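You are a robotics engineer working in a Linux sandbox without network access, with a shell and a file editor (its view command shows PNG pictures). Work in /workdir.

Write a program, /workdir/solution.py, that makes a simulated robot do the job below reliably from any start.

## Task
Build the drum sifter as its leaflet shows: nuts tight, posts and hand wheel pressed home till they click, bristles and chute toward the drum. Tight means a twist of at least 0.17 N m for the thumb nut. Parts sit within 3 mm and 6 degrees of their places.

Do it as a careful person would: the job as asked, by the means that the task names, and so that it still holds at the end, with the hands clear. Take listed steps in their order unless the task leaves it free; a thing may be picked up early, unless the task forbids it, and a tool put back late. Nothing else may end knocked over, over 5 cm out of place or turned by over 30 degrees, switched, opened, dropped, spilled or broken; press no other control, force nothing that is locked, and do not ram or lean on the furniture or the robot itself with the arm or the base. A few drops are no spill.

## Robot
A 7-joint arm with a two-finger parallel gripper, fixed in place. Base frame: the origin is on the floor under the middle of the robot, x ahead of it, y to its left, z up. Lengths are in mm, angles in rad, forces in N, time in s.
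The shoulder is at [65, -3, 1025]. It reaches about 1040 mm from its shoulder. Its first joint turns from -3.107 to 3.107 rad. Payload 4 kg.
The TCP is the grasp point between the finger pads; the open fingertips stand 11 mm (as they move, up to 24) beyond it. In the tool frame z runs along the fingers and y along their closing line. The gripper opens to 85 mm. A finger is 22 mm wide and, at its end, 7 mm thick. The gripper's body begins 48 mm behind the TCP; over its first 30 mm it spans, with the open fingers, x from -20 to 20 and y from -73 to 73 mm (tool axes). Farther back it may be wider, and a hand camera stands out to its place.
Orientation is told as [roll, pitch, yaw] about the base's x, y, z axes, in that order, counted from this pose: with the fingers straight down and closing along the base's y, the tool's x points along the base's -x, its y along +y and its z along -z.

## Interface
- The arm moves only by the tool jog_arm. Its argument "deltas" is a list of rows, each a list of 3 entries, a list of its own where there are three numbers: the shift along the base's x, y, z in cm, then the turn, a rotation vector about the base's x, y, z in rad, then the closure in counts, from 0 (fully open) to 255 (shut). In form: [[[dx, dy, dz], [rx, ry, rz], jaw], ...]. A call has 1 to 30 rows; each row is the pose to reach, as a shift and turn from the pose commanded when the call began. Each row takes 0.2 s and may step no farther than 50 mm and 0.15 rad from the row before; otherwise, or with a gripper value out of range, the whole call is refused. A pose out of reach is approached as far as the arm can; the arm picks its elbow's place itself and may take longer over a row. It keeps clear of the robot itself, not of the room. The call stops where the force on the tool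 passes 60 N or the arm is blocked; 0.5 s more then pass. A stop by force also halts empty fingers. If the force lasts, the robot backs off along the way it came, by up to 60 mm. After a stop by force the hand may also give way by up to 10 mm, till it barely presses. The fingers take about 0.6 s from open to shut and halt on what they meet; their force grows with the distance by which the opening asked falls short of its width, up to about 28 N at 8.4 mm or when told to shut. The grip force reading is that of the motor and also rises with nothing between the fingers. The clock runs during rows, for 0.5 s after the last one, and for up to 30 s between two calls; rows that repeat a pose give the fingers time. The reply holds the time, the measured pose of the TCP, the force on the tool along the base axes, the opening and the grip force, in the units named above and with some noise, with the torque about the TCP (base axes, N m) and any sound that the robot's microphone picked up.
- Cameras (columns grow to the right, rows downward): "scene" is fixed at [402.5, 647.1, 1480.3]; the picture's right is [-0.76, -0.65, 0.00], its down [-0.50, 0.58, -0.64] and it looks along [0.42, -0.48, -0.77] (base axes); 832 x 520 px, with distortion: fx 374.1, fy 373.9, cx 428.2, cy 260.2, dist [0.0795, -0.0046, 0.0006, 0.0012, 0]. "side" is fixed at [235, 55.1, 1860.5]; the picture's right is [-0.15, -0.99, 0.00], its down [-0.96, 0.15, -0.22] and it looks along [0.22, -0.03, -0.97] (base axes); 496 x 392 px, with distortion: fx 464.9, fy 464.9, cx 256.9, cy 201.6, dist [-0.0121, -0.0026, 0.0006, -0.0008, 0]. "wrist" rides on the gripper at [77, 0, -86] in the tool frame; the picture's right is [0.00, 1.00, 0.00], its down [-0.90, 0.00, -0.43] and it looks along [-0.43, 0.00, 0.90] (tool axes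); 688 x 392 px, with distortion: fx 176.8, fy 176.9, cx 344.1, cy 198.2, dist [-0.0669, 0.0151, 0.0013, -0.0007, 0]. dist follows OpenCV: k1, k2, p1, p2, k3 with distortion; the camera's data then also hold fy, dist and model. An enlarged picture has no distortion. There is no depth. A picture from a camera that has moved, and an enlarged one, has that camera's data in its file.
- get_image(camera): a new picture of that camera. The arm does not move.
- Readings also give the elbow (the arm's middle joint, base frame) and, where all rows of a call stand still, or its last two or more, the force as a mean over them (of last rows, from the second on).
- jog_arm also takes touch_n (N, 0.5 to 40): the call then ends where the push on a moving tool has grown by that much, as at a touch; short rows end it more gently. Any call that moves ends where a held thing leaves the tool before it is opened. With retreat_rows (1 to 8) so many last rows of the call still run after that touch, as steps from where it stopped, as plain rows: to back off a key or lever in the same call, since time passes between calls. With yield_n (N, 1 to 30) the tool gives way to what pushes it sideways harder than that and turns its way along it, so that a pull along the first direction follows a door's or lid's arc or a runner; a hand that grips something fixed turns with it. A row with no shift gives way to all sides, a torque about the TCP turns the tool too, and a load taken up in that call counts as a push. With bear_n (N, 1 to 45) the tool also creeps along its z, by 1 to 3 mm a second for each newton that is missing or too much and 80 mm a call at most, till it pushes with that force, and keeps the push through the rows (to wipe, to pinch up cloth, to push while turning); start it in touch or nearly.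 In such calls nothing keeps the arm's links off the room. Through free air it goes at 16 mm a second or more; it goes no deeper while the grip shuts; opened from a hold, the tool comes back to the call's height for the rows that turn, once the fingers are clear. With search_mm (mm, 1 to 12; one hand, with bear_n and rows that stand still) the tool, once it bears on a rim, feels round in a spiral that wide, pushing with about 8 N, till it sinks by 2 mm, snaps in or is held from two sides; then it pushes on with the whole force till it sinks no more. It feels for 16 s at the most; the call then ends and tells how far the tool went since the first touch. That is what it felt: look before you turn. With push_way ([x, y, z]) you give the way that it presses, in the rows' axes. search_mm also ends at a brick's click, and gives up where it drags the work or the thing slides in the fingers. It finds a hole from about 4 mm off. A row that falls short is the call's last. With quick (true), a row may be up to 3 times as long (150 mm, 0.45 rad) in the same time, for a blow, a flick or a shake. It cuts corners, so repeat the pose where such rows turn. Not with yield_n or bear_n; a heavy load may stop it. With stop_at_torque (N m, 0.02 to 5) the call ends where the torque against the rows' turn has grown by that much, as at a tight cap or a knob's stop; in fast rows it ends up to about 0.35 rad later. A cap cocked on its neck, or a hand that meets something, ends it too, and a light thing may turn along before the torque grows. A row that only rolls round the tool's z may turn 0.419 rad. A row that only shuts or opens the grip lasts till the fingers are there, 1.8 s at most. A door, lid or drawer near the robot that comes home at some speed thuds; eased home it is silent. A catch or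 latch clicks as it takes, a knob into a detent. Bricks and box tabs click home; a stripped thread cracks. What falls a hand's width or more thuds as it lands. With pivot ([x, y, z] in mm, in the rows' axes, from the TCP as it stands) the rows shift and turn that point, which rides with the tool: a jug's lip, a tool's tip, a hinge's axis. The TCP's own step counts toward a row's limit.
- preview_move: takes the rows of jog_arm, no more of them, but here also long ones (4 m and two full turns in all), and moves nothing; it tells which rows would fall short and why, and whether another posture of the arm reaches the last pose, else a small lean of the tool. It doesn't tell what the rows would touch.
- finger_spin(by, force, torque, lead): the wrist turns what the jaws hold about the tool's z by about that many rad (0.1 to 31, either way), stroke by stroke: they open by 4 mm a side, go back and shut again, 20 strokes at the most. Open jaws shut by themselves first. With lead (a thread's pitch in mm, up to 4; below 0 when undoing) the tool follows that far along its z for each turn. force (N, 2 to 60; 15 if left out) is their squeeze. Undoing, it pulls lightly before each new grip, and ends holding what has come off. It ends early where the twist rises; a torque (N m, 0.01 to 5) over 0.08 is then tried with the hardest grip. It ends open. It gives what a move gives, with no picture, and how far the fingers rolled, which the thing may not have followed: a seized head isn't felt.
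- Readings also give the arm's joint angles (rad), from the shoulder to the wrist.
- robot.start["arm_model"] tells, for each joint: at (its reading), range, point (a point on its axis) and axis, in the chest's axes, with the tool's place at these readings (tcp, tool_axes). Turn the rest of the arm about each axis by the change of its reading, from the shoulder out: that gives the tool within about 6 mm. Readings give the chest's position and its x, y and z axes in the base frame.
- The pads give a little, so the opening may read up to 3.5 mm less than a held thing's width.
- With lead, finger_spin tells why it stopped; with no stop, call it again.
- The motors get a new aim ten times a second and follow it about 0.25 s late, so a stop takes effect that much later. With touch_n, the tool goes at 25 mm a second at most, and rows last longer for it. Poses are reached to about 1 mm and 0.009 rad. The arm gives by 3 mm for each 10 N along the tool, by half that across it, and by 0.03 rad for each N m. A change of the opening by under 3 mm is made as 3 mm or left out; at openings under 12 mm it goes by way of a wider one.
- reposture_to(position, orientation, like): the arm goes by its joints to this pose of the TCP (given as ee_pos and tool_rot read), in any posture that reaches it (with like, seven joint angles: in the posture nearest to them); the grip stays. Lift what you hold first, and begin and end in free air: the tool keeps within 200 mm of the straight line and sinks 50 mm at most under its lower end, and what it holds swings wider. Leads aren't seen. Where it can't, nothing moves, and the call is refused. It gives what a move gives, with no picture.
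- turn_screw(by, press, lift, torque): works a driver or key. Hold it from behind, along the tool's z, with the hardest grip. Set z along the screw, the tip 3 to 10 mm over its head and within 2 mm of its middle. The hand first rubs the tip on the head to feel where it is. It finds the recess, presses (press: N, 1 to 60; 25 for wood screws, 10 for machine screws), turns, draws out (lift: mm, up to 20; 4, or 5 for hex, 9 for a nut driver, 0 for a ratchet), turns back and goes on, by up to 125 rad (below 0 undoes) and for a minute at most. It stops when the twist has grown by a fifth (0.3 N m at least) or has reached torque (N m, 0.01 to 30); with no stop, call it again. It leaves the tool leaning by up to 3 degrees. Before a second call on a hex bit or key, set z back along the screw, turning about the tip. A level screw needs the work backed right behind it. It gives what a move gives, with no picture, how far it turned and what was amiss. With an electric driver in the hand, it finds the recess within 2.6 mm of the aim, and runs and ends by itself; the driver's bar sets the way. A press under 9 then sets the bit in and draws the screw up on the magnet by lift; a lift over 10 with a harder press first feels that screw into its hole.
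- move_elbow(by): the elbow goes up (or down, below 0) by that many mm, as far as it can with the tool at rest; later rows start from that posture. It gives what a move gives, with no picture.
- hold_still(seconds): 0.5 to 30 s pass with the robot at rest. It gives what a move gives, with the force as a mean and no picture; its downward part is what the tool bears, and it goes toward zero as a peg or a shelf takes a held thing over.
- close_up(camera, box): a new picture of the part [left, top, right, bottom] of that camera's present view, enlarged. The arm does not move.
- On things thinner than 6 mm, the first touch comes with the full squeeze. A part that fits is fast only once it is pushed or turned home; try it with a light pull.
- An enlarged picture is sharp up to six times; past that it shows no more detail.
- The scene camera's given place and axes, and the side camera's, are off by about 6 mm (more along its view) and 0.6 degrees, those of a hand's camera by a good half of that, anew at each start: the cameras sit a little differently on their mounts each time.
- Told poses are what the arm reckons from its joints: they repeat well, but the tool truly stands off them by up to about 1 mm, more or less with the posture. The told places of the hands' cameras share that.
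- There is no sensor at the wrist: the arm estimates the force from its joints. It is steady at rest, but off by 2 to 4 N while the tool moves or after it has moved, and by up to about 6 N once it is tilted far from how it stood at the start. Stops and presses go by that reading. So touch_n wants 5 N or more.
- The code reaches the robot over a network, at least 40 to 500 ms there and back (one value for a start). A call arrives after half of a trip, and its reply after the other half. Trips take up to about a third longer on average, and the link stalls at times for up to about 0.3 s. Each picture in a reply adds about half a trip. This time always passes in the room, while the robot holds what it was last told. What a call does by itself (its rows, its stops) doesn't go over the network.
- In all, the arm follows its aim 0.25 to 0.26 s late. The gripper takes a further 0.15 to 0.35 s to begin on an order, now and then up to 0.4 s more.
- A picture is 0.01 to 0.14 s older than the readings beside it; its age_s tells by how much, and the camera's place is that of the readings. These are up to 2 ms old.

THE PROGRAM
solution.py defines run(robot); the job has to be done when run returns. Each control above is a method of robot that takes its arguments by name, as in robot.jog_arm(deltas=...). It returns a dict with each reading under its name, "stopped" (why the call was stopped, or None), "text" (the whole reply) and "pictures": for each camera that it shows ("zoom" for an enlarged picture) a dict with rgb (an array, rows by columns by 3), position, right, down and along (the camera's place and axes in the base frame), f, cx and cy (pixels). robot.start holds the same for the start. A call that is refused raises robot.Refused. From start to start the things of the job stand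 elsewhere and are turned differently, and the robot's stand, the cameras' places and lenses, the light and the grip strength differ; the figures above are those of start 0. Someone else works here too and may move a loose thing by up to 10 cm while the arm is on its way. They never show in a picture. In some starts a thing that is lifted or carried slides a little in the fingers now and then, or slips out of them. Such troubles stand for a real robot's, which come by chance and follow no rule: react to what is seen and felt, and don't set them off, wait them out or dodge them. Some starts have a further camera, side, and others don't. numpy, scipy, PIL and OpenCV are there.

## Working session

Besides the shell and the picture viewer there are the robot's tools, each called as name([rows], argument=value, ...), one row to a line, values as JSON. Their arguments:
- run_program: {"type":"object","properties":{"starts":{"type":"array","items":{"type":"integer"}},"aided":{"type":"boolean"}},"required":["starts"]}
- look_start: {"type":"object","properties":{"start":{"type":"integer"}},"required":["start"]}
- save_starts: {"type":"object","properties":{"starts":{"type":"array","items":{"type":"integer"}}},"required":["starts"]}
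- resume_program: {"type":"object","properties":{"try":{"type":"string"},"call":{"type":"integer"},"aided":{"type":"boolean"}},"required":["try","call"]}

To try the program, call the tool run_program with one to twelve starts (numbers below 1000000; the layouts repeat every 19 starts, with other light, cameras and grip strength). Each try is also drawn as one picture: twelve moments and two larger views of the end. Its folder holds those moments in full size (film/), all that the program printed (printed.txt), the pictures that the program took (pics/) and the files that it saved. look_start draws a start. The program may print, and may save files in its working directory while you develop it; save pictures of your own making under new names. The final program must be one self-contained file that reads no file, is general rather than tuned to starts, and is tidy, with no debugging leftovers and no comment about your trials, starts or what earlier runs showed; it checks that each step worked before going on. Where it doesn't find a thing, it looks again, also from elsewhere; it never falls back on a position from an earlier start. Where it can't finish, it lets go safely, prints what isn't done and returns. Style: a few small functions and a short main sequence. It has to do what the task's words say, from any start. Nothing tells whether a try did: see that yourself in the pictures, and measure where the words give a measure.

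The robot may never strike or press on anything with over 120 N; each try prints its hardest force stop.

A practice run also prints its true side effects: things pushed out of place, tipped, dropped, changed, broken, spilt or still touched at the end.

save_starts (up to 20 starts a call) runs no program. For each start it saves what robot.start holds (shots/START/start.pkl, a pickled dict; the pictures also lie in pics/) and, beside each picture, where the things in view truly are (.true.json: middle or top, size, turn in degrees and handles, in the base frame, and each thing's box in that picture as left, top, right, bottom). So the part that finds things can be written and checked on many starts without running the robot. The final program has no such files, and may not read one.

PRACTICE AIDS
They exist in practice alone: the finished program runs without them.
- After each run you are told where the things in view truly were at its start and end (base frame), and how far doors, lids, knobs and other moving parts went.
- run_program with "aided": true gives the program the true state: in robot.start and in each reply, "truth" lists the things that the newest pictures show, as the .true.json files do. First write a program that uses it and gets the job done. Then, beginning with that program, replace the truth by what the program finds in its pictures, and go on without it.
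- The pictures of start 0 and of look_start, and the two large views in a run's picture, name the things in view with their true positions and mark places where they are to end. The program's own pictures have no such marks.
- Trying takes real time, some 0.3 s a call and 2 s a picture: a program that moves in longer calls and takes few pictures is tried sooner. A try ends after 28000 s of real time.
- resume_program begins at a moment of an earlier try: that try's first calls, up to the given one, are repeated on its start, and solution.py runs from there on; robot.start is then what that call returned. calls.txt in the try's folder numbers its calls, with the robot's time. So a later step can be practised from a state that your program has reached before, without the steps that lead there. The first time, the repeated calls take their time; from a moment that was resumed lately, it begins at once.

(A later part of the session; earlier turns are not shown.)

View /workdir/pics/a.png

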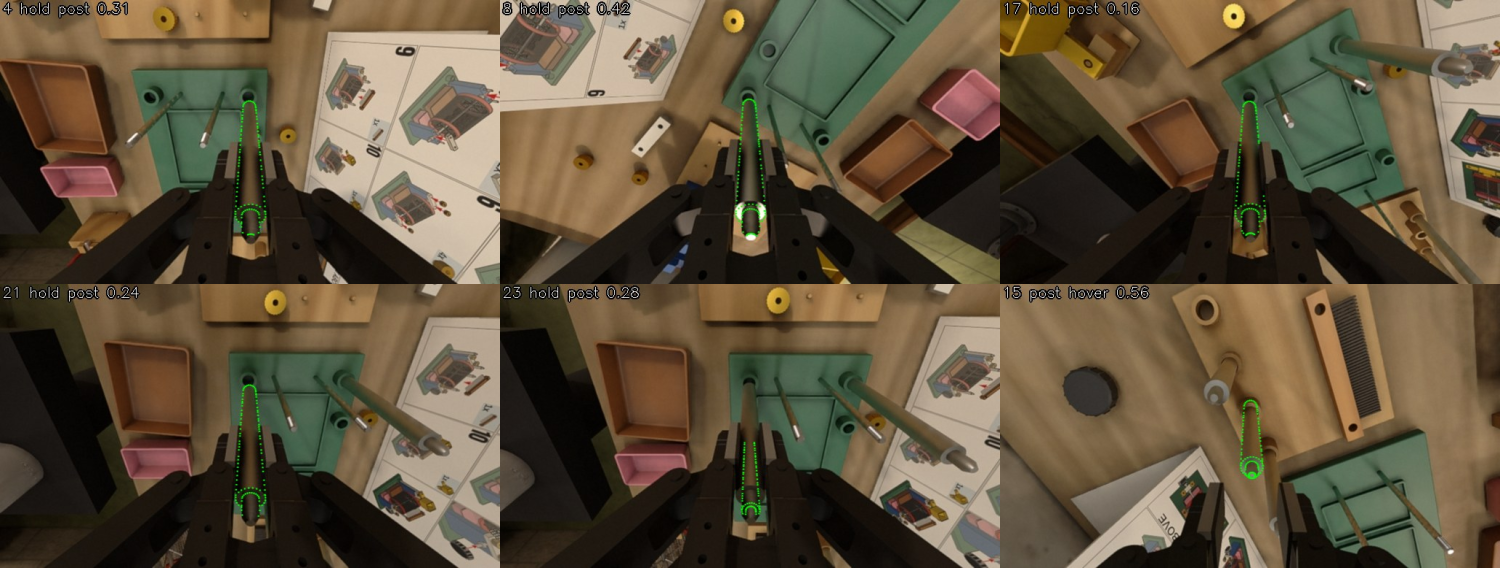

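```bash
cd /workdir && wc -l src/*.py dev/debug.py && cat build.sh lg.sh && cat src/10_head.py src/20_shapes.py src/30_view.py
```

```text
   69 src/10_head.py
  137 src/20_shapes.py
  179 src/30_view.py
  149 src/40_find.py
  121 src/50_arm.py
  218 src/60_bench.py
  108 src/70_plan.py
  221 src/80_job.py
   56 dev/debug.py
 1258 total
#!/bin/bash
# usage: build.sh [extra python appended] ; build.sh final
cd /workdir
if [ "$1" = final ]; then cat src/*.py | grep -v '# dev$' > solution.py; else cat src/*.py dev/debug.py > solution.py; echo "$1" >> solution.py; fi
python3 -c "import time;t=time.time();import solution;print('ok',round(time.time()-t,1),'s',len(open('solution.py').readlines()),'lines')"
#!/bin/bash
# lg.sh run from to [grep -v pattern]
awk -v a=$2 -v b=$3 '$1>=a && $1<=b' /workdir/runs/$1/log.txt | grep -v "${4:-circle/travel\| real \|pick/grip\|pick/travel\|base track\| change \|release\|<module>\|fit_in/align}" | sed 's/\.0\b//g; s/0\.000/0/g; s/, /,/g' | cut -c1-${5:-190}
"""Builds the drum sifter. Lengths are in mm, angles in rad, poses are 4 x 4 matrices."""
from collections import namedtuple
from functools import cached_property, lru_cache

import cv2
import numpy as np
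from numpy import pi
from numpy.linalg import inv, norm
from scipy.spatial.transform import Rotation

RANDOM = np.random.default_rng(0)
UP = np.array([0, 0, 1.0])


# ---------------------------------------------------------------- poses

def nudge(step):
    """The pose, or stack of poses, made of a shift and a rotation vector."""
    step = np.asarray(step, float)
    T = np.zeros(step.shape[:-1] + (4, 4))
    T.reshape(-1, 4, 4)[:, :3, :3] = Rotation.from_rotvec(step[..., 3:].reshape(-1, 3)).as_matrix()
    T[..., :3, 3], T[..., 3, 3] = step[..., :3], 1
    return T


def shift(x=0, y=0, z=0):
    return nudge([x, y, z, 0, 0, 0])


def turn(x=0, y=0, z=0):
    return nudge([0, 0, 0, x, y, z])


def steps_about(axis, count):
    """A full circle of turns about x, y or z."""
    return nudge(np.outer(np.arange(count) * 2 * pi / count, np.eye(6)[3 + 'xyz'.index(axis)]))


def product(first, second):
    """Each pose of one stack followed by each of another."""
    return (np.reshape(first, (-1, 1, 4, 4)) @ np.reshape(second, (-1, 4, 4))).reshape(-1, 4, 4)


def rotvec(T):
    return Rotation.from_matrix(T[..., :3, :3]).as_rotvec()


def apply(T, points):
    return np.asarray(points) @ T[:3, :3].T + T[:3, 3]


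def place_of(poses, point=(0, 0, 0)):
    """Where a point of a frame, or of each in a stack, lies."""
    return poses[..., :3, :3] @ np.asarray(point, float) + poses[..., :3, 3]


def unit(v):
    return v / (norm(v, axis=-1, keepdims=True) + 1e-12)


def swing(a, b):
    """The shortest turn that takes direction a to direction b."""
    axis = np.cross(a, b)
    return turn(*unit(axis + [1e-9, 0, 0]) * np.arctan2(norm(axis), np.dot(a, b)))


def about(frame, motion):
    """A motion given in the axes of a frame, as seen from outside."""
    return frame @ motion @ inv(frame)


# ---------------------------------------------------------------- shapes: each loft is a stack of rings

def lathe(profile, x=0, y=0, sides=24):
    a = np.arange(sides) * 2 * pi / sides
    return np.array([np.c_[x + r * np.cos(a), y + r * np.sin(a), np.full(sides, z)] for r, z in profile])


def tub(profile, x=0, y=0):
    """Rounded rectangles: half length, half width, corner radius, height."""
    arc = np.linspace(0, 1, 5 if any(row[2] for row in profile) else 1)
    corners = [(1, 1), (-1, 1), (-1, -1), (1, -1)]
    return np.array([[(x + sx * (hx - r) + r * np.cos(a), y + sy * (hy - r) + r * np.sin(a), z)
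                      for k, (sx, sy) in enumerate(corners) for a in (k + arc) * pi / 2] for hx, hy, r, z in profile])


def block(x0, x1, y0, y1, z0, z1):
    hx, hy = (x1 - x0) / 2, (y1 - y0) / 2
    return tub([(0, 0, 0, z0), (hx, hy, 0, z0), (hx, hy, 0, z1), (0, 0, 0, z1)], x0 + hx, y0 + hy)


def bore(x, y, radius, bottom, top):
    """The two mouths of a hole along z."""
    return [lathe([(radius + 0.1, top), (radius, top), (radius, top - 0.3)], x, y, 16),
            lathe([(radius, bottom + 0.3), (radius, bottom), (radius + 0.1, bottom)], x, y, 16)]


def quads_of(loft):
    following = np.roll(loft, -1, 1)
    return np.stack([loft[:-1], following[:-1], following[1:], loft[1:]], 2)


def areas(quads):
    """Outward normals, as long as the quads are large."""
    return np.cross(quads[..., 2, :] - quads[..., 0, :], quads[..., 3, :] - quads[..., 1, :]) / 2


def folds(loft):
    """Where two quads meet: both ends and both normals."""
    n = unit(areas(quads_of(loft)))
    return np.concatenate([np.stack([loft[1:-1], np.roll(loft, -1, 1)[1:-1], n[:-1], n[1:]], 2).reshape(-1, 4, 3),
                           np.stack([loft[:-1], loft[1:], np.roll(n, 1, 1), n], 2).reshape(-1, 4, 3)])


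def scatter(lofts, count):
    """Random points on the surface, and the normals there."""
    quads = np.concatenate([quads_of(loft).reshape(-1, 4, 3) for loft in lofts])
    size = norm(areas(quads), axis=1)
    q = quads[RANDOM.choice(len(quads), count, p=size / size.sum())]
    s, t = RANDOM.random((2, count, 1))
    return (1 - t) * ((1 - s) * q[:, 0] + s * q[:, 1]) + t * ((1 - s) * q[:, 3] + s * q[:, 2]), unit(areas(q))


class Shape:
    """A rigid shape. Painted lofts have its colour, bare ones only show edges, dull ones only take up room."""

    def __init__(self, colour, painted, bare=(), dull=(), tips=True):
        self.colour, self.tips = colour, tips
        lofts = [*painted, *bare, *dull]
        self.quads = np.concatenate([quads_of(loft).reshape(-1, 4, 3) for loft in lofts])
        self.walls = self.quads[norm(areas(self.quads), axis=1) > 100]
        self.paint, self.paint_normal = scatter(painted, 80)
        self._sample_edges(painted, bare)
        corners = self.quads.reshape(-1, 3)
        self.centre = (corners.min(0) + corners.max(0)) / 2
        self.radius = norm(corners - self.centre, axis=1).max()
        self.corners = np.unique(corners.round(1), axis=0)
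        skin = scatter(lofts, int(min(norm(areas(self.quads), axis=1).sum() / 25, 3000)))[0]
        self.cloud = np.concatenate([skin, self.corners, self.edge[self.sharp]])

    def _sample_edges(self, painted, bare):
        """Points along the folds, with their direction and the normals of the two faces that meet there."""
        coloured = np.concatenate([folds(loft) for loft in painted])
        rows = np.concatenate([coloured] + [folds(loft) for loft in bare])
        length, flat = norm(rows[:, 1] - rows[:, 0], axis=1), (rows[:, 2] * rows[:, 3]).sum(1)
        counts = np.ceil(length / max(2, np.ptp(self.quads) / 50)).astype(int) * (length > 0.5) * (flat < 0.9999)
        index = np.arange(len(rows)).repeat(counts)
        rows, share = rows[index], np.concatenate([(np.arange(n) + 0.5) / n for n in counts if n])[:, None]
        self.edge, self.tangent = rows[:, 0] + share * (rows[:, 1] - rows[:, 0]), unit(rows[:, 1] - rows[:, 0])
        self.normals, self.sharp, self.painted = rows[:, 2:], flat[index] < 0.8, index < len(coloured)
        chance = np.where(self.sharp, 1, 0.4)
        self.few = RANDOM.choice(len(chance), 160, p=chance / chance.sum())


def middles(shape, poses):
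    return place_of(poses, shape.centre)


def pan_shape(colour, hx):
    return Shape(colour, [tub([(0, 0, 0, 0), (hx - 4, 46, 6, 0), (hx, 50, 6, 30), (hx - 2.5, 47.5, 3.5, 30),
                               (hx - 6.2, 43.8, 3.5, 2.5), (0, 0, 0, 2.5)])])


def stand_shape():
    outline = [(-40, 0), (40, 0), (40, 100), (7.5, 100), (4.5, 97), (4.5, 90),
               (-4.5, 90), (-4.5, 97), (-7.5, 100), (-40, 100)]
    slab = np.array([[(x, k * y, 50 + k * (z - 50)) for y, z in outline]
                     for x, k in [(-9, 0), (-9, 1), (9, 1), (9, 0)]])
    return Shape('blue', [slab], bore(0, -27, 4, 0, 100) + bore(0, 27, 4, 0, 100))


def drum_shape():
    """The axle lies along x, with its long end ahead."""
    def along_x(profile, sides=24):
        return apply(turn(y=pi / 2), lathe(profile, sides=sides))
    rings = [along_x([(47, a + 1), (47, a), (52, a), (52, a + 12), (47, a + 12), (47, a + 11)], 48) for a in (-75, 63)]
    axle = [along_x([(0, -136), (4, -136), (4, -78)]), along_x([(4, 78), (4, 158), (2.5, 160), (0, 160)])]
    collars = [along_x([(4, a - 3), (8, a - 3), (8, a + 3), (4, a + 3)]) for a in (-106, 106, 138)]
    return Shape('red', rings, axle + collars, [along_x([(49, -63), (49, 63)])])


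def hopper_shape():
    box = tub([(25.5, 26.5, 2.5, -2), (28, 29, 5, -2), (28, 29, 5, 39), (25.5, 26.5, 2.5, 39), (25.5, 26.5, 2.5, 5)])
    chute = apply(shift(0, 0, -10) @ turn(y=pi / 4), block(0, 34, -14, 14, -7, 7))
    return Shape('yellow', [box, block(-23, -1, -72, 72, -10, -3)],
                 bore(-12, -60, 5, -10, -3) + bore(-12, 60, 5, -10, -3), [chute])


PLATE, ROD_TIP = 18, 142.5
RODS = [(x, y) for x in (-120, 120) for y in (-27, 27)]
SOCKETS = [(-120, 60), (-120, -60), (-60, 68), (60, 68)]
BASE = Shape('teal', [block(-149.5, 149.5, -84.5, 84.5, 0, PLATE)],
             [lathe([(11, PLATE), (11, 34), (7.5, 34), (7.5, 33.7)], x, y) for x, y in SOCKETS]
             + [lathe([(3, PLATE), (3, ROD_TIP - 1.5), (2, ROD_TIP), (0, ROD_TIP)], x, y, 12) for x, y in RODS],
             tips=False)
LONG_PAN, SHORT_PAN = pan_shape('brown', 62), pan_shape('pink', 30)
STAND, DRUM, HOPPER = stand_shape(), drum_shape(), hopper_shape()
KEEPER = Shape('white', [block(-9, 9, -40, 40, 0, 12)], bore(0, -27, 4, 0, 12) + bore(0, 27, 4, 0, 12))
NUT = Shape('yellow', [lathe([(3, 0.3), (3, 0), (6.5, 0), (6.5, 5), (11.1, 5), (11.1, 15), (3, 15), (3, 14.7)])])
WHEEL = Shape('black', [lathe([(0, 0), (9, 0), (9, 7), (21, 7), (23.3, 9), (23.3, 23), (21, 25), (0, 25)])])
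POST = Shape('grey', [lathe([(7, 139), (7, 139.5), (4, 139.5), (4, 146.5), (2, 150), (0, 150)])],
             [lathe([(0, 0), (7, 0), (7, 139)])])
BRUSH = Shape('black', [block(-55, 55, -35, -9, 5, 13)],
              [block(-74, 74, -9, 9, 0, 18)] + bore(-60, 0, 5, 0, 18) + bore(60, 0, 5, 0, 18))
SHEET = tub([(0, 0, 0, 0), *[(210, 0.5, 0, z) for z in np.linspace(0, 297, 16)], (0, 0, 0, 297)])
LEAFLET = Shape('white', [apply(turn(x=-pi / 6), SHEET)], dull=[block(-212, 212, 3, 200, 0, 1)], tips=False)


# ---------------------------------------------------------------- pictures

COLOURS = {  # by redness, yellowness and lightness, each counted from the table's wood
    'teal': lambda r, y, v: (r < -0.28) & (abs(y + 0.1) < 0.22),
    'blue': lambda r, y, v: (r < -0.1) & (y < -0.4),
    'pink': lambda r, y, v: (abs(r - 0.28) < 0.28) & (y < -0.13) & (r - y > 0.28),
    'red': lambda r, y, v: (r > 0.42) & (y < 0.3),
    'brown': lambda r, y, v: (abs(r - 0.45 * y - 0.18) < 0.11) & (abs(y - 0.2) < 0.35),
    'yellow': lambda r, y, v: (r > -0.17) & (y - r > 0.3) & (y + 0.25 * v > 0.2),
    'white': lambda r, y, v: (abs(r + 0.2) < 0.16) & (abs(y + 0.23) < 0.14) & (v > 0),
    'black': lambda r, y, v: (abs(r + 0.13) < 0.15) & (abs(y + 0.2) < 0.16) & (v < 0.1),
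    'grey': lambda r, y, v: (abs(r + 0.17) < 0.15) & (abs(y + 0.22) < 0.16) & (v > -0.8),
    'wood': lambda r, y, v: (abs(r - 0.4 * y) < 0.07) & (abs(y - 0.11) < 0.2)}


def hues(rgb):
    return np.log(rgb.astype('f4') + 8) @ np.array([[1, -1, 0], [0, 1, -1], [1 / 3] * 3], 'f4').T


def wood_of(pictures):
    """The commonest light hue."""
    samples = np.concatenate([hues(picture['rgb'][::6, ::6]).reshape(-1, 3) for picture in pictures])
    wood = np.median(samples[samples[:, 2] > np.median(samples[:, 2])], 0)
    for _ in range(3):
        wood = np.median(samples[norm((samples - wood) * [1, 1, 0.2], axis=1) < 0.1], 0)
    return wood


def blurred(image, blur):
    return cv2.GaussianBlur(image.astype('f4'), (0, 0), blur)


def sample(image, uv):
    return cv2.remap(image, uv.astype('f4'), None, cv2.INTER_LINEAR)


def camera_pose(picture):
    axes = np.array([picture['right'], picture['down'], picture['along']]).T
    return nudge([*picture['position'], *Rotation.from_matrix(axes).as_rotvec()])


class View:
    """An enlarged picture of the wrist camera; mount is the error of that camera's told place."""

    def __init__(self, picture, mount, wood, hand=np.zeros((0, 4, 3))):
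        self.f, self.middle = float(picture['f']), np.array([picture['cx'], picture['cy']], 'f4')
        self.told = camera_pose(picture)
        self.camera, self.maps = self.told @ mount, {}
        self.screens, self.fingers = apply(inv(self.camera), hand), len(hand)
        self.rgb, self.hue = picture['rgb'], hues(blurred(picture['rgb'], 0.8)) - wood
        self.log = blurred(np.log(self.rgb + 20.0), 0.6)

    def mask(self, colour):
        return COLOURS[colour](*self.hue.transpose(2, 0, 1))

    @cached_property
    def ridges(self):
        """The thinned edges: their strength times the cosine and sine of twice their direction."""
        dx, dy = (cv2.Sobel(self.log, -1, *order, scale=0.25) for order in ((1, 0), (0, 1)))
        thin = cv2.Canny((dx * 1000).astype('i2'), (dy * 1000).astype('i2'), 40, 60, L2gradient=True) > 0
        tensor = np.dstack([(dx * dx - dy * dy).sum(2), 2 * (dx * dy).sum(2)])
        return tensor * (thin / (norm(tensor, axis=2) + 0.12 ** 2))[..., None].astype('f4')

    def spots(self, shape):
        """The shape's colour, counting less amid a patch that is too large for the shape."""
        mask = self.mask(shape.colour).astype('f4')
        return mask * np.clip(1.6 - 1.6 * cv2.blur(mask, (int(np.ptp(shape.paint, axis=0).max() * self.f / 170),) * 2), 0.03, 1)

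    def clues(self, shape, blur):
        """Blurred maps of the edges and of the shape's colour, each with a last layer of ones."""
        if (shape, blur) not in self.maps:
            edges, tint = blurred(self.ridges, blur) * blur * 2.5, blurred(self.spots(shape), blur)
            edges /= np.maximum(norm(edges, axis=2, keepdims=True), 1)
            self.maps[shape, blur] = [np.dstack([layers, np.ones_like(tint)]) for layers in (edges, tint)]
        return self.maps[shape, blur]

    def pixels(self, points):
        return points[..., :2] * (self.f / np.maximum(points[..., 2:], 1)) + self.middle

    def shows(self, points, radius=0):
        """Whether points, given in the camera's axes, lie within a radius of what the picture shows."""
        half = np.array(self.rgb.shape[1::-1]) / 2
        beyond = (abs(self.pixels(points) - half) - half + 3).max(-1)
        return (beyond * points[..., 2] < radius * self.f) & (points[..., 2] > 20)

    def screen(self, shape, T):
        """Takes note of a thing that may hide others."""
        self.screens = np.concatenate([self.screens, apply(inv(self.camera) @ T, shape.walls)])

    def erase(self, shape, T):
        """Takes a known thing's colours out, so that it isn't taken for another."""
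        quads = apply(inv(self.camera) @ T, shape.quads)
        for quad in self.pixels(quads[(quads[..., 2] > 20).all(1) & self.shows(quads, 100).any(1)]).round().astype('i4'):
            cv2.polylines(cv2.fillConvexPoly(self.hue, quad, (0, 0, 0)), [quad], True, (0, 0, 0), 4)

    def bares(self, shape, poses):
        """At which of the poses the middle of the shape is in the picture, and behind nothing but the hand."""
        points = apply(inv(self.camera), middles(shape, poses))
        bare = self.shows(points, shape.radius * 0.7)
        bare[bare] = ~hidden(points[bare], self.screens[self.fingers:])
        return bare

    def steps(self, uv, normal, reach):
        """Offsets and weights of the steps in colour along short lines across expected edges."""
        along = np.arange(-reach - 2, reach + 3.0)
        grid = (uv[:, None, None] + along[:, None, None] * normal[:, None, None]
                + np.array([[-1.2], [0], [1.2]]) * (normal[:, ::-1] * [1, -1])[:, None, None])
        lines = cv2.remap(self.log, grid.astype('f4').reshape(len(uv), -1, 2), None, cv2.INTER_LINEAR,
                          borderMode=cv2.BORDER_REPLICATE).reshape(len(uv), len(along), 3, 3).mean(2)
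        slope = norm(lines[:, 2:] - lines[:, :-2], axis=2)
        a, b, c = slope[:, :-2], slope[:, 1:-1], slope[:, 2:]
        offset = along[2:-2] + np.clip(0.5 * (a - c) / np.minimum(a - 2 * b + c, -1e-6), -0.5, 0.5)
        return offset, np.where((b > a) & (b >= c), b * b / (b * b + 0.12 ** 2), 0)


def hidden(points, quads):
    """Which points lie behind some quad, seen from the origin."""
    normal = unit(areas(quads))
    level = (normal * quads[:, 0]).sum(1)
    quads, normal, level = (a[level < 0].astype('f4') for a in (quads, normal, level))
    points = points.T.astype('f4')
    covered = normal @ points < level[:, None] - 0.8
    for k in range(4):
        covered &= np.cross(quads[:, k], quads[:, (k + 1) % 4]) @ points <= 0
    return covered.any(0)


def in_sight(shape, view, M, points, facing):
    """Indices of the points that the view shows of the shape at M in its axes, thinned out as they face it less."""
    points = apply(M, points)
    index = np.flatnonzero((facing > np.arange(len(points)) * 0.618 % 1) & view.shows(points))
    return index[~hidden(points[index], np.concatenate([apply(M, shape.quads), view.screens]))]


def outline(shape, view, M):
    """The edge points in sight, their pixels, and the directions across the edges there."""
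    rays = unit(inv(M)[:3, 3] - shape.edge)
    a, b = np.einsum('nkj,nj->kn', shape.normals, rays) > 0
    facing = np.where(shape.sharp, a | b, a != b) * 1.2 * norm(np.cross(rays, shape.tangent), axis=1)
    index = in_sight(shape, view, M, shape.edge, facing)
    points = shape.edge[index]
    uv = view.pixels(apply(M, points))
    return points, uv, unit(view.pixels(apply(M, points + 0.1 * shape.tangent[index])) - uv)[:, ::-1] * [1, -1]


def fit(sightings, place, spread, reaches=(6, 3, 2)):
    """The parameters x at which the edges of (shape, view) pairs, put at place(x), match their pictures."""
    spread = np.array(spread, float) + 1e-6
    x = np.zeros(len(spread))
    for reach in reaches:
        seen = [(k, view, *outline(shape, view, M)) for k, ((shape, view), M) in enumerate(zip(sightings, place(x)))]
        seen = [item for item in seen if len(item[2])]
        if not seen:
            break

        def moved(x):
            M = place(x)
            return np.concatenate([((view.pixels(apply(M[k], points)) - uv) * normal).sum(1)
                                   for k, view, points, uv, normal in seen])
        offset, weight = map(np.concatenate, zip(*[view.steps(uv, n, reach + 1) for _, view, _, uv, n in seen]))
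        now = moved(x)
        slopes = np.array([(moved(x + 1e-3 * step) - now) / 1e-3 for step in np.diag(spread)]).T
        for blur in np.geomspace(reach / 2, max(reach / 6, 0.7), 8):
            error = offset - moved(x)[:, None]
            share = weight * np.exp(-0.5 * (error / blur) ** 2)
            share /= (share.sum(1, keepdims=True) + 0.15) * 8 * blur ** 2
            stiffness = (slopes.T * share.sum(1)) @ slopes + np.eye(len(x))
            x = x + spread * np.linalg.solve(stiffness, slopes.T @ (share * error).sum(1) - x / spread)
    return x


def refine(shape, T, views, spread, frame=None, reaches=(6, 3, 2)):
    """Fits a pose; spread tells how far it may shift and turn in the axes of a frame, by default about its middle."""
    frame = shift(*apply(T, shape.centre)) if frame is None else frame
    eyes, inner = np.reshape([inv(view.camera) @ frame for view in views], (-1, 4, 4)), inv(frame) @ T
    x = fit([(shape, view) for view in views], lambda x: eyes @ (nudge(x) @ inner), spread, reaches)
    return frame @ nudge(x) @ inner
```

```bash
cd /workdir && cat src/40_find.py src/50_arm.py
```

```text
# ---------------------------------------------------------------- finding shapes

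RESTS = np.array([turn(), turn(x=pi), turn(x=pi / 2), turn(x=-pi / 2), turn(y=pi / 2), turn(y=-pi / 2)])
FLIPS = product(steps_about('z', 4), RESTS)


def lowest(shape, poses):
    return (poses[..., 2, :3] @ shape.corners.T).min(-1) + poses[..., 2, 3]


def guesses(shape, view, levels):
    """Poses at rest on one of the levels that put a painted point on a pixel of the shape's colour."""
    uv = RANDOM.permutation(np.argwhere(view.spots(shape) ** 2 > RANDOM.random(view.rgb.shape[:2]))[:, ::-1])[:12000]
    n, eye = len(uv), view.camera[:3, 3]
    angles = RANDOM.normal(size=(n, 3)) * [0.3, 0.3, 0] * (RANDOM.random((n, 1)) < 0.2 * shape.tips)
    T = nudge(np.c_[np.zeros((n, 3)), angles]) @ nudge(np.c_[np.zeros((n, 5)), RANDOM.uniform(-pi, pi, n)])
    T = T @ RESTS[RANDOM.choice(6, n, p=[0.5] + [0.1] * 5) * shape.tips]
    T[:, 2, 3] = RANDOM.choice(levels, n) - lowest(shape, T)
    points = np.einsum('nij,nj->ni', T[:, :3, :3], RANDOM.choice(shape.paint, n)) + T[:, :3, 3]
    rays = np.c_[(uv - view.middle) / view.f, np.ones(n)] @ view.camera[:3, :3].T
    points -= eye + rays * ((points[:, 2] - eye[2]) / np.minimum(rays[:, 2], -0.1))[:, None]
    T[:, :2, 3] = -points[:, :2]
    return T[view.bares(shape, T)]


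def mean_of(values, shown, chosen):
    return (values * chosen).sum(1) / ((shown * chosen).sum(1) + 2)


def rate(shape, poses, views, blur):
    """How well each of many poses agrees with the pictures: edges along its own, its colour within and not around."""
    total, weight = np.zeros((2, len(poses)))
    edge, normals, sharp = shape.edge[shape.few], shape.normals[shape.few], shape.sharp[shape.few]
    points = np.concatenate([edge, edge + shape.tangent[shape.few], edge + 6 * unit(normals.sum(1)), shape.paint])
    points, cuts = np.c_[points, np.ones(len(points))].T.astype('f4'), len(edge) * np.arange(1, 4)
    for view in views:
        near = view.bares(shape, poses)
        if not near.any():
            continue
        M = (inv(view.camera) @ poses[near]).astype('f4')
        eye = -np.einsum('nji,nj->ni', M[:, :3, :3], M[:, :3, 3])
        uv, ahead, around, within = np.split(view.pixels((M[:, :3] @ points).transpose(0, 2, 1)), cuts, 1)
        a, b, facing = (eye @ n.T > (n * p).sum(1) for n, p in
                        [(normals[:, 0], edge), (normals[:, 1], edge), (shape.paint_normal, shape.paint)])
        edges, tint = view.clues(shape, blur)
        (cos2, sin2, shown), (dx, dy) = sample(edges, uv).transpose(2, 0, 1), (ahead - uv).transpose(2, 0, 1)
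        match = np.maximum((cos2 * (dy * dy - dx * dx) - 2 * sin2 * dx * dy) / (dx * dx + dy * dy + 1e-6), -0.2)
        colour = (mean_of(*sample(tint, within).transpose(2, 0, 1), facing)
                  - 0.8 * mean_of(*sample(tint, around).transpose(2, 0, 1), (a != b) & shape.painted[shape.few]))
        total[near] += shown.mean(1) * colour.clip(0) * (mean_of(match, shown, np.where(sharp, a | b, a != b)) + blur / 20)
        weight[near] += shown.mean(1)
    return total / (weight + 1.5)


def distinct(shape, poses, scores, count):
    """The best poses, no two of which look alike."""
    R = poses[:, :3, :3]
    spread = R @ np.cov(shape.edge.T) @ R.transpose(0, 2, 1) / shape.radius
    marks = np.c_[middles(shape, poses), place_of(poses, shape.paint.mean(0)), spread.reshape(-1, 9)]
    order, kept = np.argsort(-scores), []
    while len(order) and len(kept) < count:
        kept.append(order[0])
        order = order[norm(marks[order] - marks[order[0]], axis=1) > shape.radius / 6 + 1]
    return poses[kept]


def climb(shape, poses, views, levels, freedom, frame=np.eye(4)):
    """Shakes the poses, ever less, and keeps what rates better; freedom tells how often along and about a frame's axes."""
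    for size in np.geomspace(1, 0.1, 14) * (3 + shape.radius / 6):
        steps = RANDOM.normal(size=(len(poses), 24, 6)) * size * np.repeat([1, 1.5 / shape.radius], 3)
        steps *= RANDOM.random(steps.shape) < freedom
        steps[:, 0] = 0
        motions, centres = about(shift(*-place_of(frame)) @ frame, nudge(steps)), middles(shape, poses)[:, None]
        motions[..., :3, 3] += centres - (motions[..., :3, :3] @ centres[..., None])[..., 0]
        trials = motions @ poses[:, None]
        low = lowest(shape, trials)
        trials[..., 2, 3] += np.clip(low, min(levels) - 3, max(levels) + 5) - low
        scores = rate(shape, trials.reshape(-1, 4, 4), views, 3 if size > 2.5 else 1.5).reshape(len(poses), -1)
        poses = trials[np.arange(len(poses)), scores.argmax(1)]
    return poses, scores.max(1)


def support(shape, T, views):
    """From 0 to 1: how far the pictures bear out the edges and the colour that they ought to show."""
    scores, weights = [], []
    for view in views:
        M = inv(view.camera) @ T
        points, uv, normal = outline(shape, view, M)
        facing = 1.5 * (unit(inv(M)[:3, 3] - shape.paint) * shape.paint_normal).sum(1)
        paint = view.pixels(apply(M, shape.paint[in_sight(shape, view, M, shape.paint, facing)]))
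        if len(points) > 5 and len(paint):
            offset, weight = view.steps(uv, normal, 3)
            match = (weight * np.exp(-0.5 * (offset / (0.5 + 0.4 * view.f / norm(middles(shape, M)))) ** 2)).max(1)
            scores.append(match.mean() * min(0.2 + sample(view.clues(shape, 1.5)[1], paint[None])[..., 0].mean(), 1))
            weights.append(len(points) / shape.sharp.sum())
    return np.dot(scores, weights) / (sum(weights) + 0.1)


def settle(shape, T, views):
    """The fitted pose and its support; the shape is taken to rest on a face unless the pictures say otherwise."""
    views = [view for view in views if view.shows(middles(shape, inv(view.camera) @ T), shape.radius / 2)]
    free = refine(shape, T, views, [4, 4, 4] + [4 / shape.radius * shape.tips] * 2 + [4 / shape.radius])
    axes = np.concatenate([free[:3, :3].T, -free[:3, :3].T])
    level = about(shift(*middles(shape, free)), swing(axes[axes[:, 2].argmax()], UP)) @ free
    level = refine(shape, level, views, [2, 2, 2, 0, 0, 2 / shape.radius], reaches=(4, 2))
    return max((level, support(shape, level, views)), (free, 0.95 * support(shape, free, views)), key=lambda f: f[1])


def find(shape, views, levels, allowed):
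    """The best of the allowed poses, and its support."""
    poses = np.concatenate([guesses(shape, view, levels) for view in views])
    poses = RANDOM.permutation(poses[allowed(poses)])[:15000]
    if not len(poses):
        return None, 0
    freedom = [0.6, 0.6, 0.3, 0.3 * shape.tips, 0.3 * shape.tips, 0.6]
    poses, scores = climb(shape, distinct(shape, poses, rate(shape, poses, views, 3), 40), views, levels, freedom)
    flips = about(shift(*shape.paint.mean(0)), FLIPS if shape.tips else FLIPS[::6])
    poses = product(distinct(shape, poses, scores * allowed(poses), 6), flips)
    poses, scores = climb(shape, distinct(shape, poses, rate(shape, poses, views, 3), 24), views, levels, freedom)
    found = [settle(shape, T, views) for T in distinct(shape, poses, scores * allowed(poses), 5)]
    for view in views:
        view.maps.clear()
    return max(((T, score * allowed(T[None])[0]) for T, score in found), key=lambda f: f[1])


def find_held(shape, T, view, pads):
    """The pose of a thing that was at T between the pads, and may have slid or swung there; and its support."""
    freedom = np.array([0.7, 0, 0.7, 0, 0.7, 0])
    steps = RANDOM.normal(size=(4000, 6)) * [16, 0, 10, 0, 0.3, 0] * (RANDOM.random((4000, 6)) < freedom)
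    poses = about(pads, nudge(steps)) @ T
    poses, scores = climb(shape, distinct(shape, poses, rate(shape, poses, [view], 6), 16), [view], (0, 9999), freedom, pads)
    poses = [refine(shape, T, [view], [1.5, 0.7, 1, 0.01, 0.015, 0.01], pads, (8, 4, 2))] + [
        refine(shape, pose, [view], [3, 0.7, 3, 0.02, 0.06, 0.02], pads, (10, 6, 3, 2))
        for pose in [T, *distinct(shape, poses, scores, 4)]]
    found = [(pose, support(shape, pose, [view]) * (0.85 if k else 1)) for k, pose in enumerate(poses)]
    log_hold(shape, T, view, pads, found)  # dev
    return max(found, key=lambda f: f[1])


def calibrate(base, views):
    """The error of the camera's told place, and the base's pose, at which all the views agree on the base."""
    eyes = inv([view.told for view in views])

    def place(x):
        return inv(nudge(x[:6])) @ eyes @ base @ nudge([*x[6:9], 0, 0, x[9]])
    x = fit([(BASE, view) for view in views], place, [3] * 3 + [0.006] * 3 + [8] * 3 + [0.02], (20, 14, 9, 6, 3, 2))
    return nudge(x[:6]), base @ nudge([*x[6:9], 0, 0, x[9]])


# ---------------------------------------------------------------- the arm and its hand

DOWN = turn(y=pi)
SHOULDER, UPPER_ARM, FOREARM, WRIST = np.array([60, 0, 1025]), 420.8, 314.4, 309.5
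OPEN = 85.3
BAN = 1000  # the cost of what can't be done


def fingertip(width):
    """How far the fingertips stand beyond the TCP."""
    return np.sqrt(57.15 ** 2 - (width / 2 - 4.9) ** 2) - 32.6


def hand_boxes(width):
    """Fingers, links, body and camera in the tool's axes, each by its lower and upper bounds in x, y and z."""
    h, t = width / 2, fingertip(width)
    finger = [(-11, 11, h, h + 7.5, t - 38, t), (-8, 8, h + 7.5, h + 13, t - 38, t - 6),
              (-14, 14, h + 2, h + 32, t - 58, t - 41), (-17.5, 17.5, 12, max(62, h + 32), -92, t - 55)]
    return np.array(finger + [(x0, x1, -y1, -y0, z0, z1) for x0, x1, y0, y1, z0, z1 in finger] + [
        (-20, 20, -42, 42, -103, -49), (-40, 40, -40, 40, -220, -103), (-56, -36, -12, 12, -122, -84),
        (63, 100, -13, 13, -116, -84), (36, 70, -13, 13, -128, -103), (33, 78, -46, 46, -166, -146)])


@lru_cache(None)
def hand(width):
    """The hand's walls, and points all over them."""
    lofts = [block(*box) for box in hand_boxes(width)]
    walls = np.concatenate([quads_of(loft).reshape(-1, 4, 3) for loft in lofts])
    tips = scatter(lofts[:2] + lofts[4:6], 300)[0]
    return Hand(walls, np.concatenate([np.unique(walls.reshape(-1, 3), axis=0), tips, scatter(lofts, 900)[0]]))


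Hand = namedtuple('Hand', 'walls cloud')


def posture(poses):
    """For tool poses: the arm's heading, the forearm's pitch, the three wrist joints and the elbow's bend."""
    x, y, z = (place_of(poses, (0, 0, -WRIST)) - SHOULDER).T
    bend = np.arccos(np.clip((x * x + y * y + z * z - UPPER_ARM ** 2 - FOREARM ** 2) / (2 * UPPER_ARM * FOREARM), -1, 1))
    pitch = np.arctan2(np.hypot(x, y), z) + np.arctan2(UPPER_ARM * np.sin(bend), FOREARM + UPPER_ARM * np.cos(bend))
    forearm = np.c_[np.arctan2(y, x), pitch]
    M = Rotation.from_euler('ZY', forearm).inv().as_matrix() @ poses[:, :3, :3]
    return np.c_[forearm, np.arctan2(M[:, 1, 2], M[:, 0, 2]), np.arccos(M[:, 2, 2].clip(-1, 1)),
                 np.arctan2(-M[:, 2, 1], M[:, 2, 0]), bend]


def strain(poses):
    """A cost that rises toward the joints' limits and is prohibitive beyond them."""
    joints = posture(poses)[:, 2:]
    excess = np.maximum([-1.2, 0.55, -1.7, 0.55] - joints, joints - [1.2, 1.75, 1.7, 2.25]) / [0.7, 0.25, 0.9, 0.3]
    return (2 * excess.clip(0) ** 2 + BAN * (excess > 1)).sum(1)


def line(start, end, step):
    """Poses straight from start to end, so many mm apart at most."""
    way = np.r_[place_of(end) - place_of(start), rotvec(end @ inv(start))]
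    count = int(max(norm(way[:3]) / step, norm(way[3:]) / 0.135)) + 1
    return about(shift(*place_of(start)), nudge(np.outer(np.arange(1, count + 1) / count, way))) @ start


def route(start, end):
    """Poses along a straight line; the tool turns as it would by its joints."""
    ends = posture(np.array([start, end]))
    for count in range(1, 200):
        share = np.linspace(0, 1, count + 1)[:, None]
        joints = ends[0] + share * (ends[1] - ends[0])
        turns = Rotation.from_euler('ZY', joints[:, :2]) * Rotation.from_euler('ZYZ', joints[:, 2:5] + [0, 0, pi])
        if norm(place_of(end) - place_of(start)) < 38 * count and (turns[1:] * turns[:-1].inv()).magnitude().max() < 0.13:
            break
    return nudge(np.c_[place_of(start) + share * (place_of(end) - place_of(start)), turns.as_rotvec()])


class Arm:
    def __init__(self, robot):
        self.robot, self.closure = robot, 0
        self.note(robot.start)
        self.lens = robot.start['pictures']['wrist']
        self.camera = inv(self.pose) @ camera_pose(self.lens)

    def note(self, reply):
        self.pose = nudge([*reply['ee_pos'], *Rotation.from_euler('xyz', reply['tool_rot']).as_rotvec()]) @ DOWN
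        self.width, self.text, self.stopped = reply['gripper_width'], reply['text'], reply['stopped']
        self.joints = reply['joint angles']
        log_reply(reply)  # dev

    def follow(self, poses, **options):
        """Goes through the poses; false where something stopped the arm."""
        for first in range(0, len(poses), 30):
            rows = [[((place_of(T) - place_of(self.pose)) / 10).tolist(), rotvec(T @ inv(self.pose)).tolist(), self.closure]
                    for T in poses[first:first + 30]]
            self.note(self.robot.jog_arm(deltas=rows, **options))
            if self.stopped:
                return False
        return True

    def straighten(self):
        """Brings the elbow back on top where it has drifted to one side."""
        if abs(self.joints[2]) > 0.4:
            self.note(self.robot.move_elbow(by=200))

    def slide(self, target, step=20, **options):
        return self.follow(line(self.pose, target, step), **options)

    def grip(self, width):
        self.closure = int(np.clip(255 * (1 - width / OPEN), 0, 255))
        self.follow([self.pose])

    def feel(self, way, force, spiral):
        """Presses on and feels round for the hole."""
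        self.follow([self.pose] * 3, bear_n=force, search_mm=spiral, push_way=list(map(float, way)))

    def picture(self, point, radius):
        """An enlarged picture of what lies within a radius of a point."""
        x, y, z = apply(inv(self.pose @ self.camera), point)
        lens, size = self.lens, np.array(self.lens['rgb'].shape[1::-1])
        half = size / 2 * np.clip(radius / max(z, 1) * lens['f'] / (size[1] / 2), 0.2, 0.6)
        middle = np.clip(np.array([x, y]) / max(z, 1) * lens['f'] + [lens['cx'], lens['cy']], half, size - half)
        box = np.r_[middle - half, middle + half].astype(int).tolist()
        return self.robot.close_up(camera='wrist', box=box)['pictures']['zoom']
```

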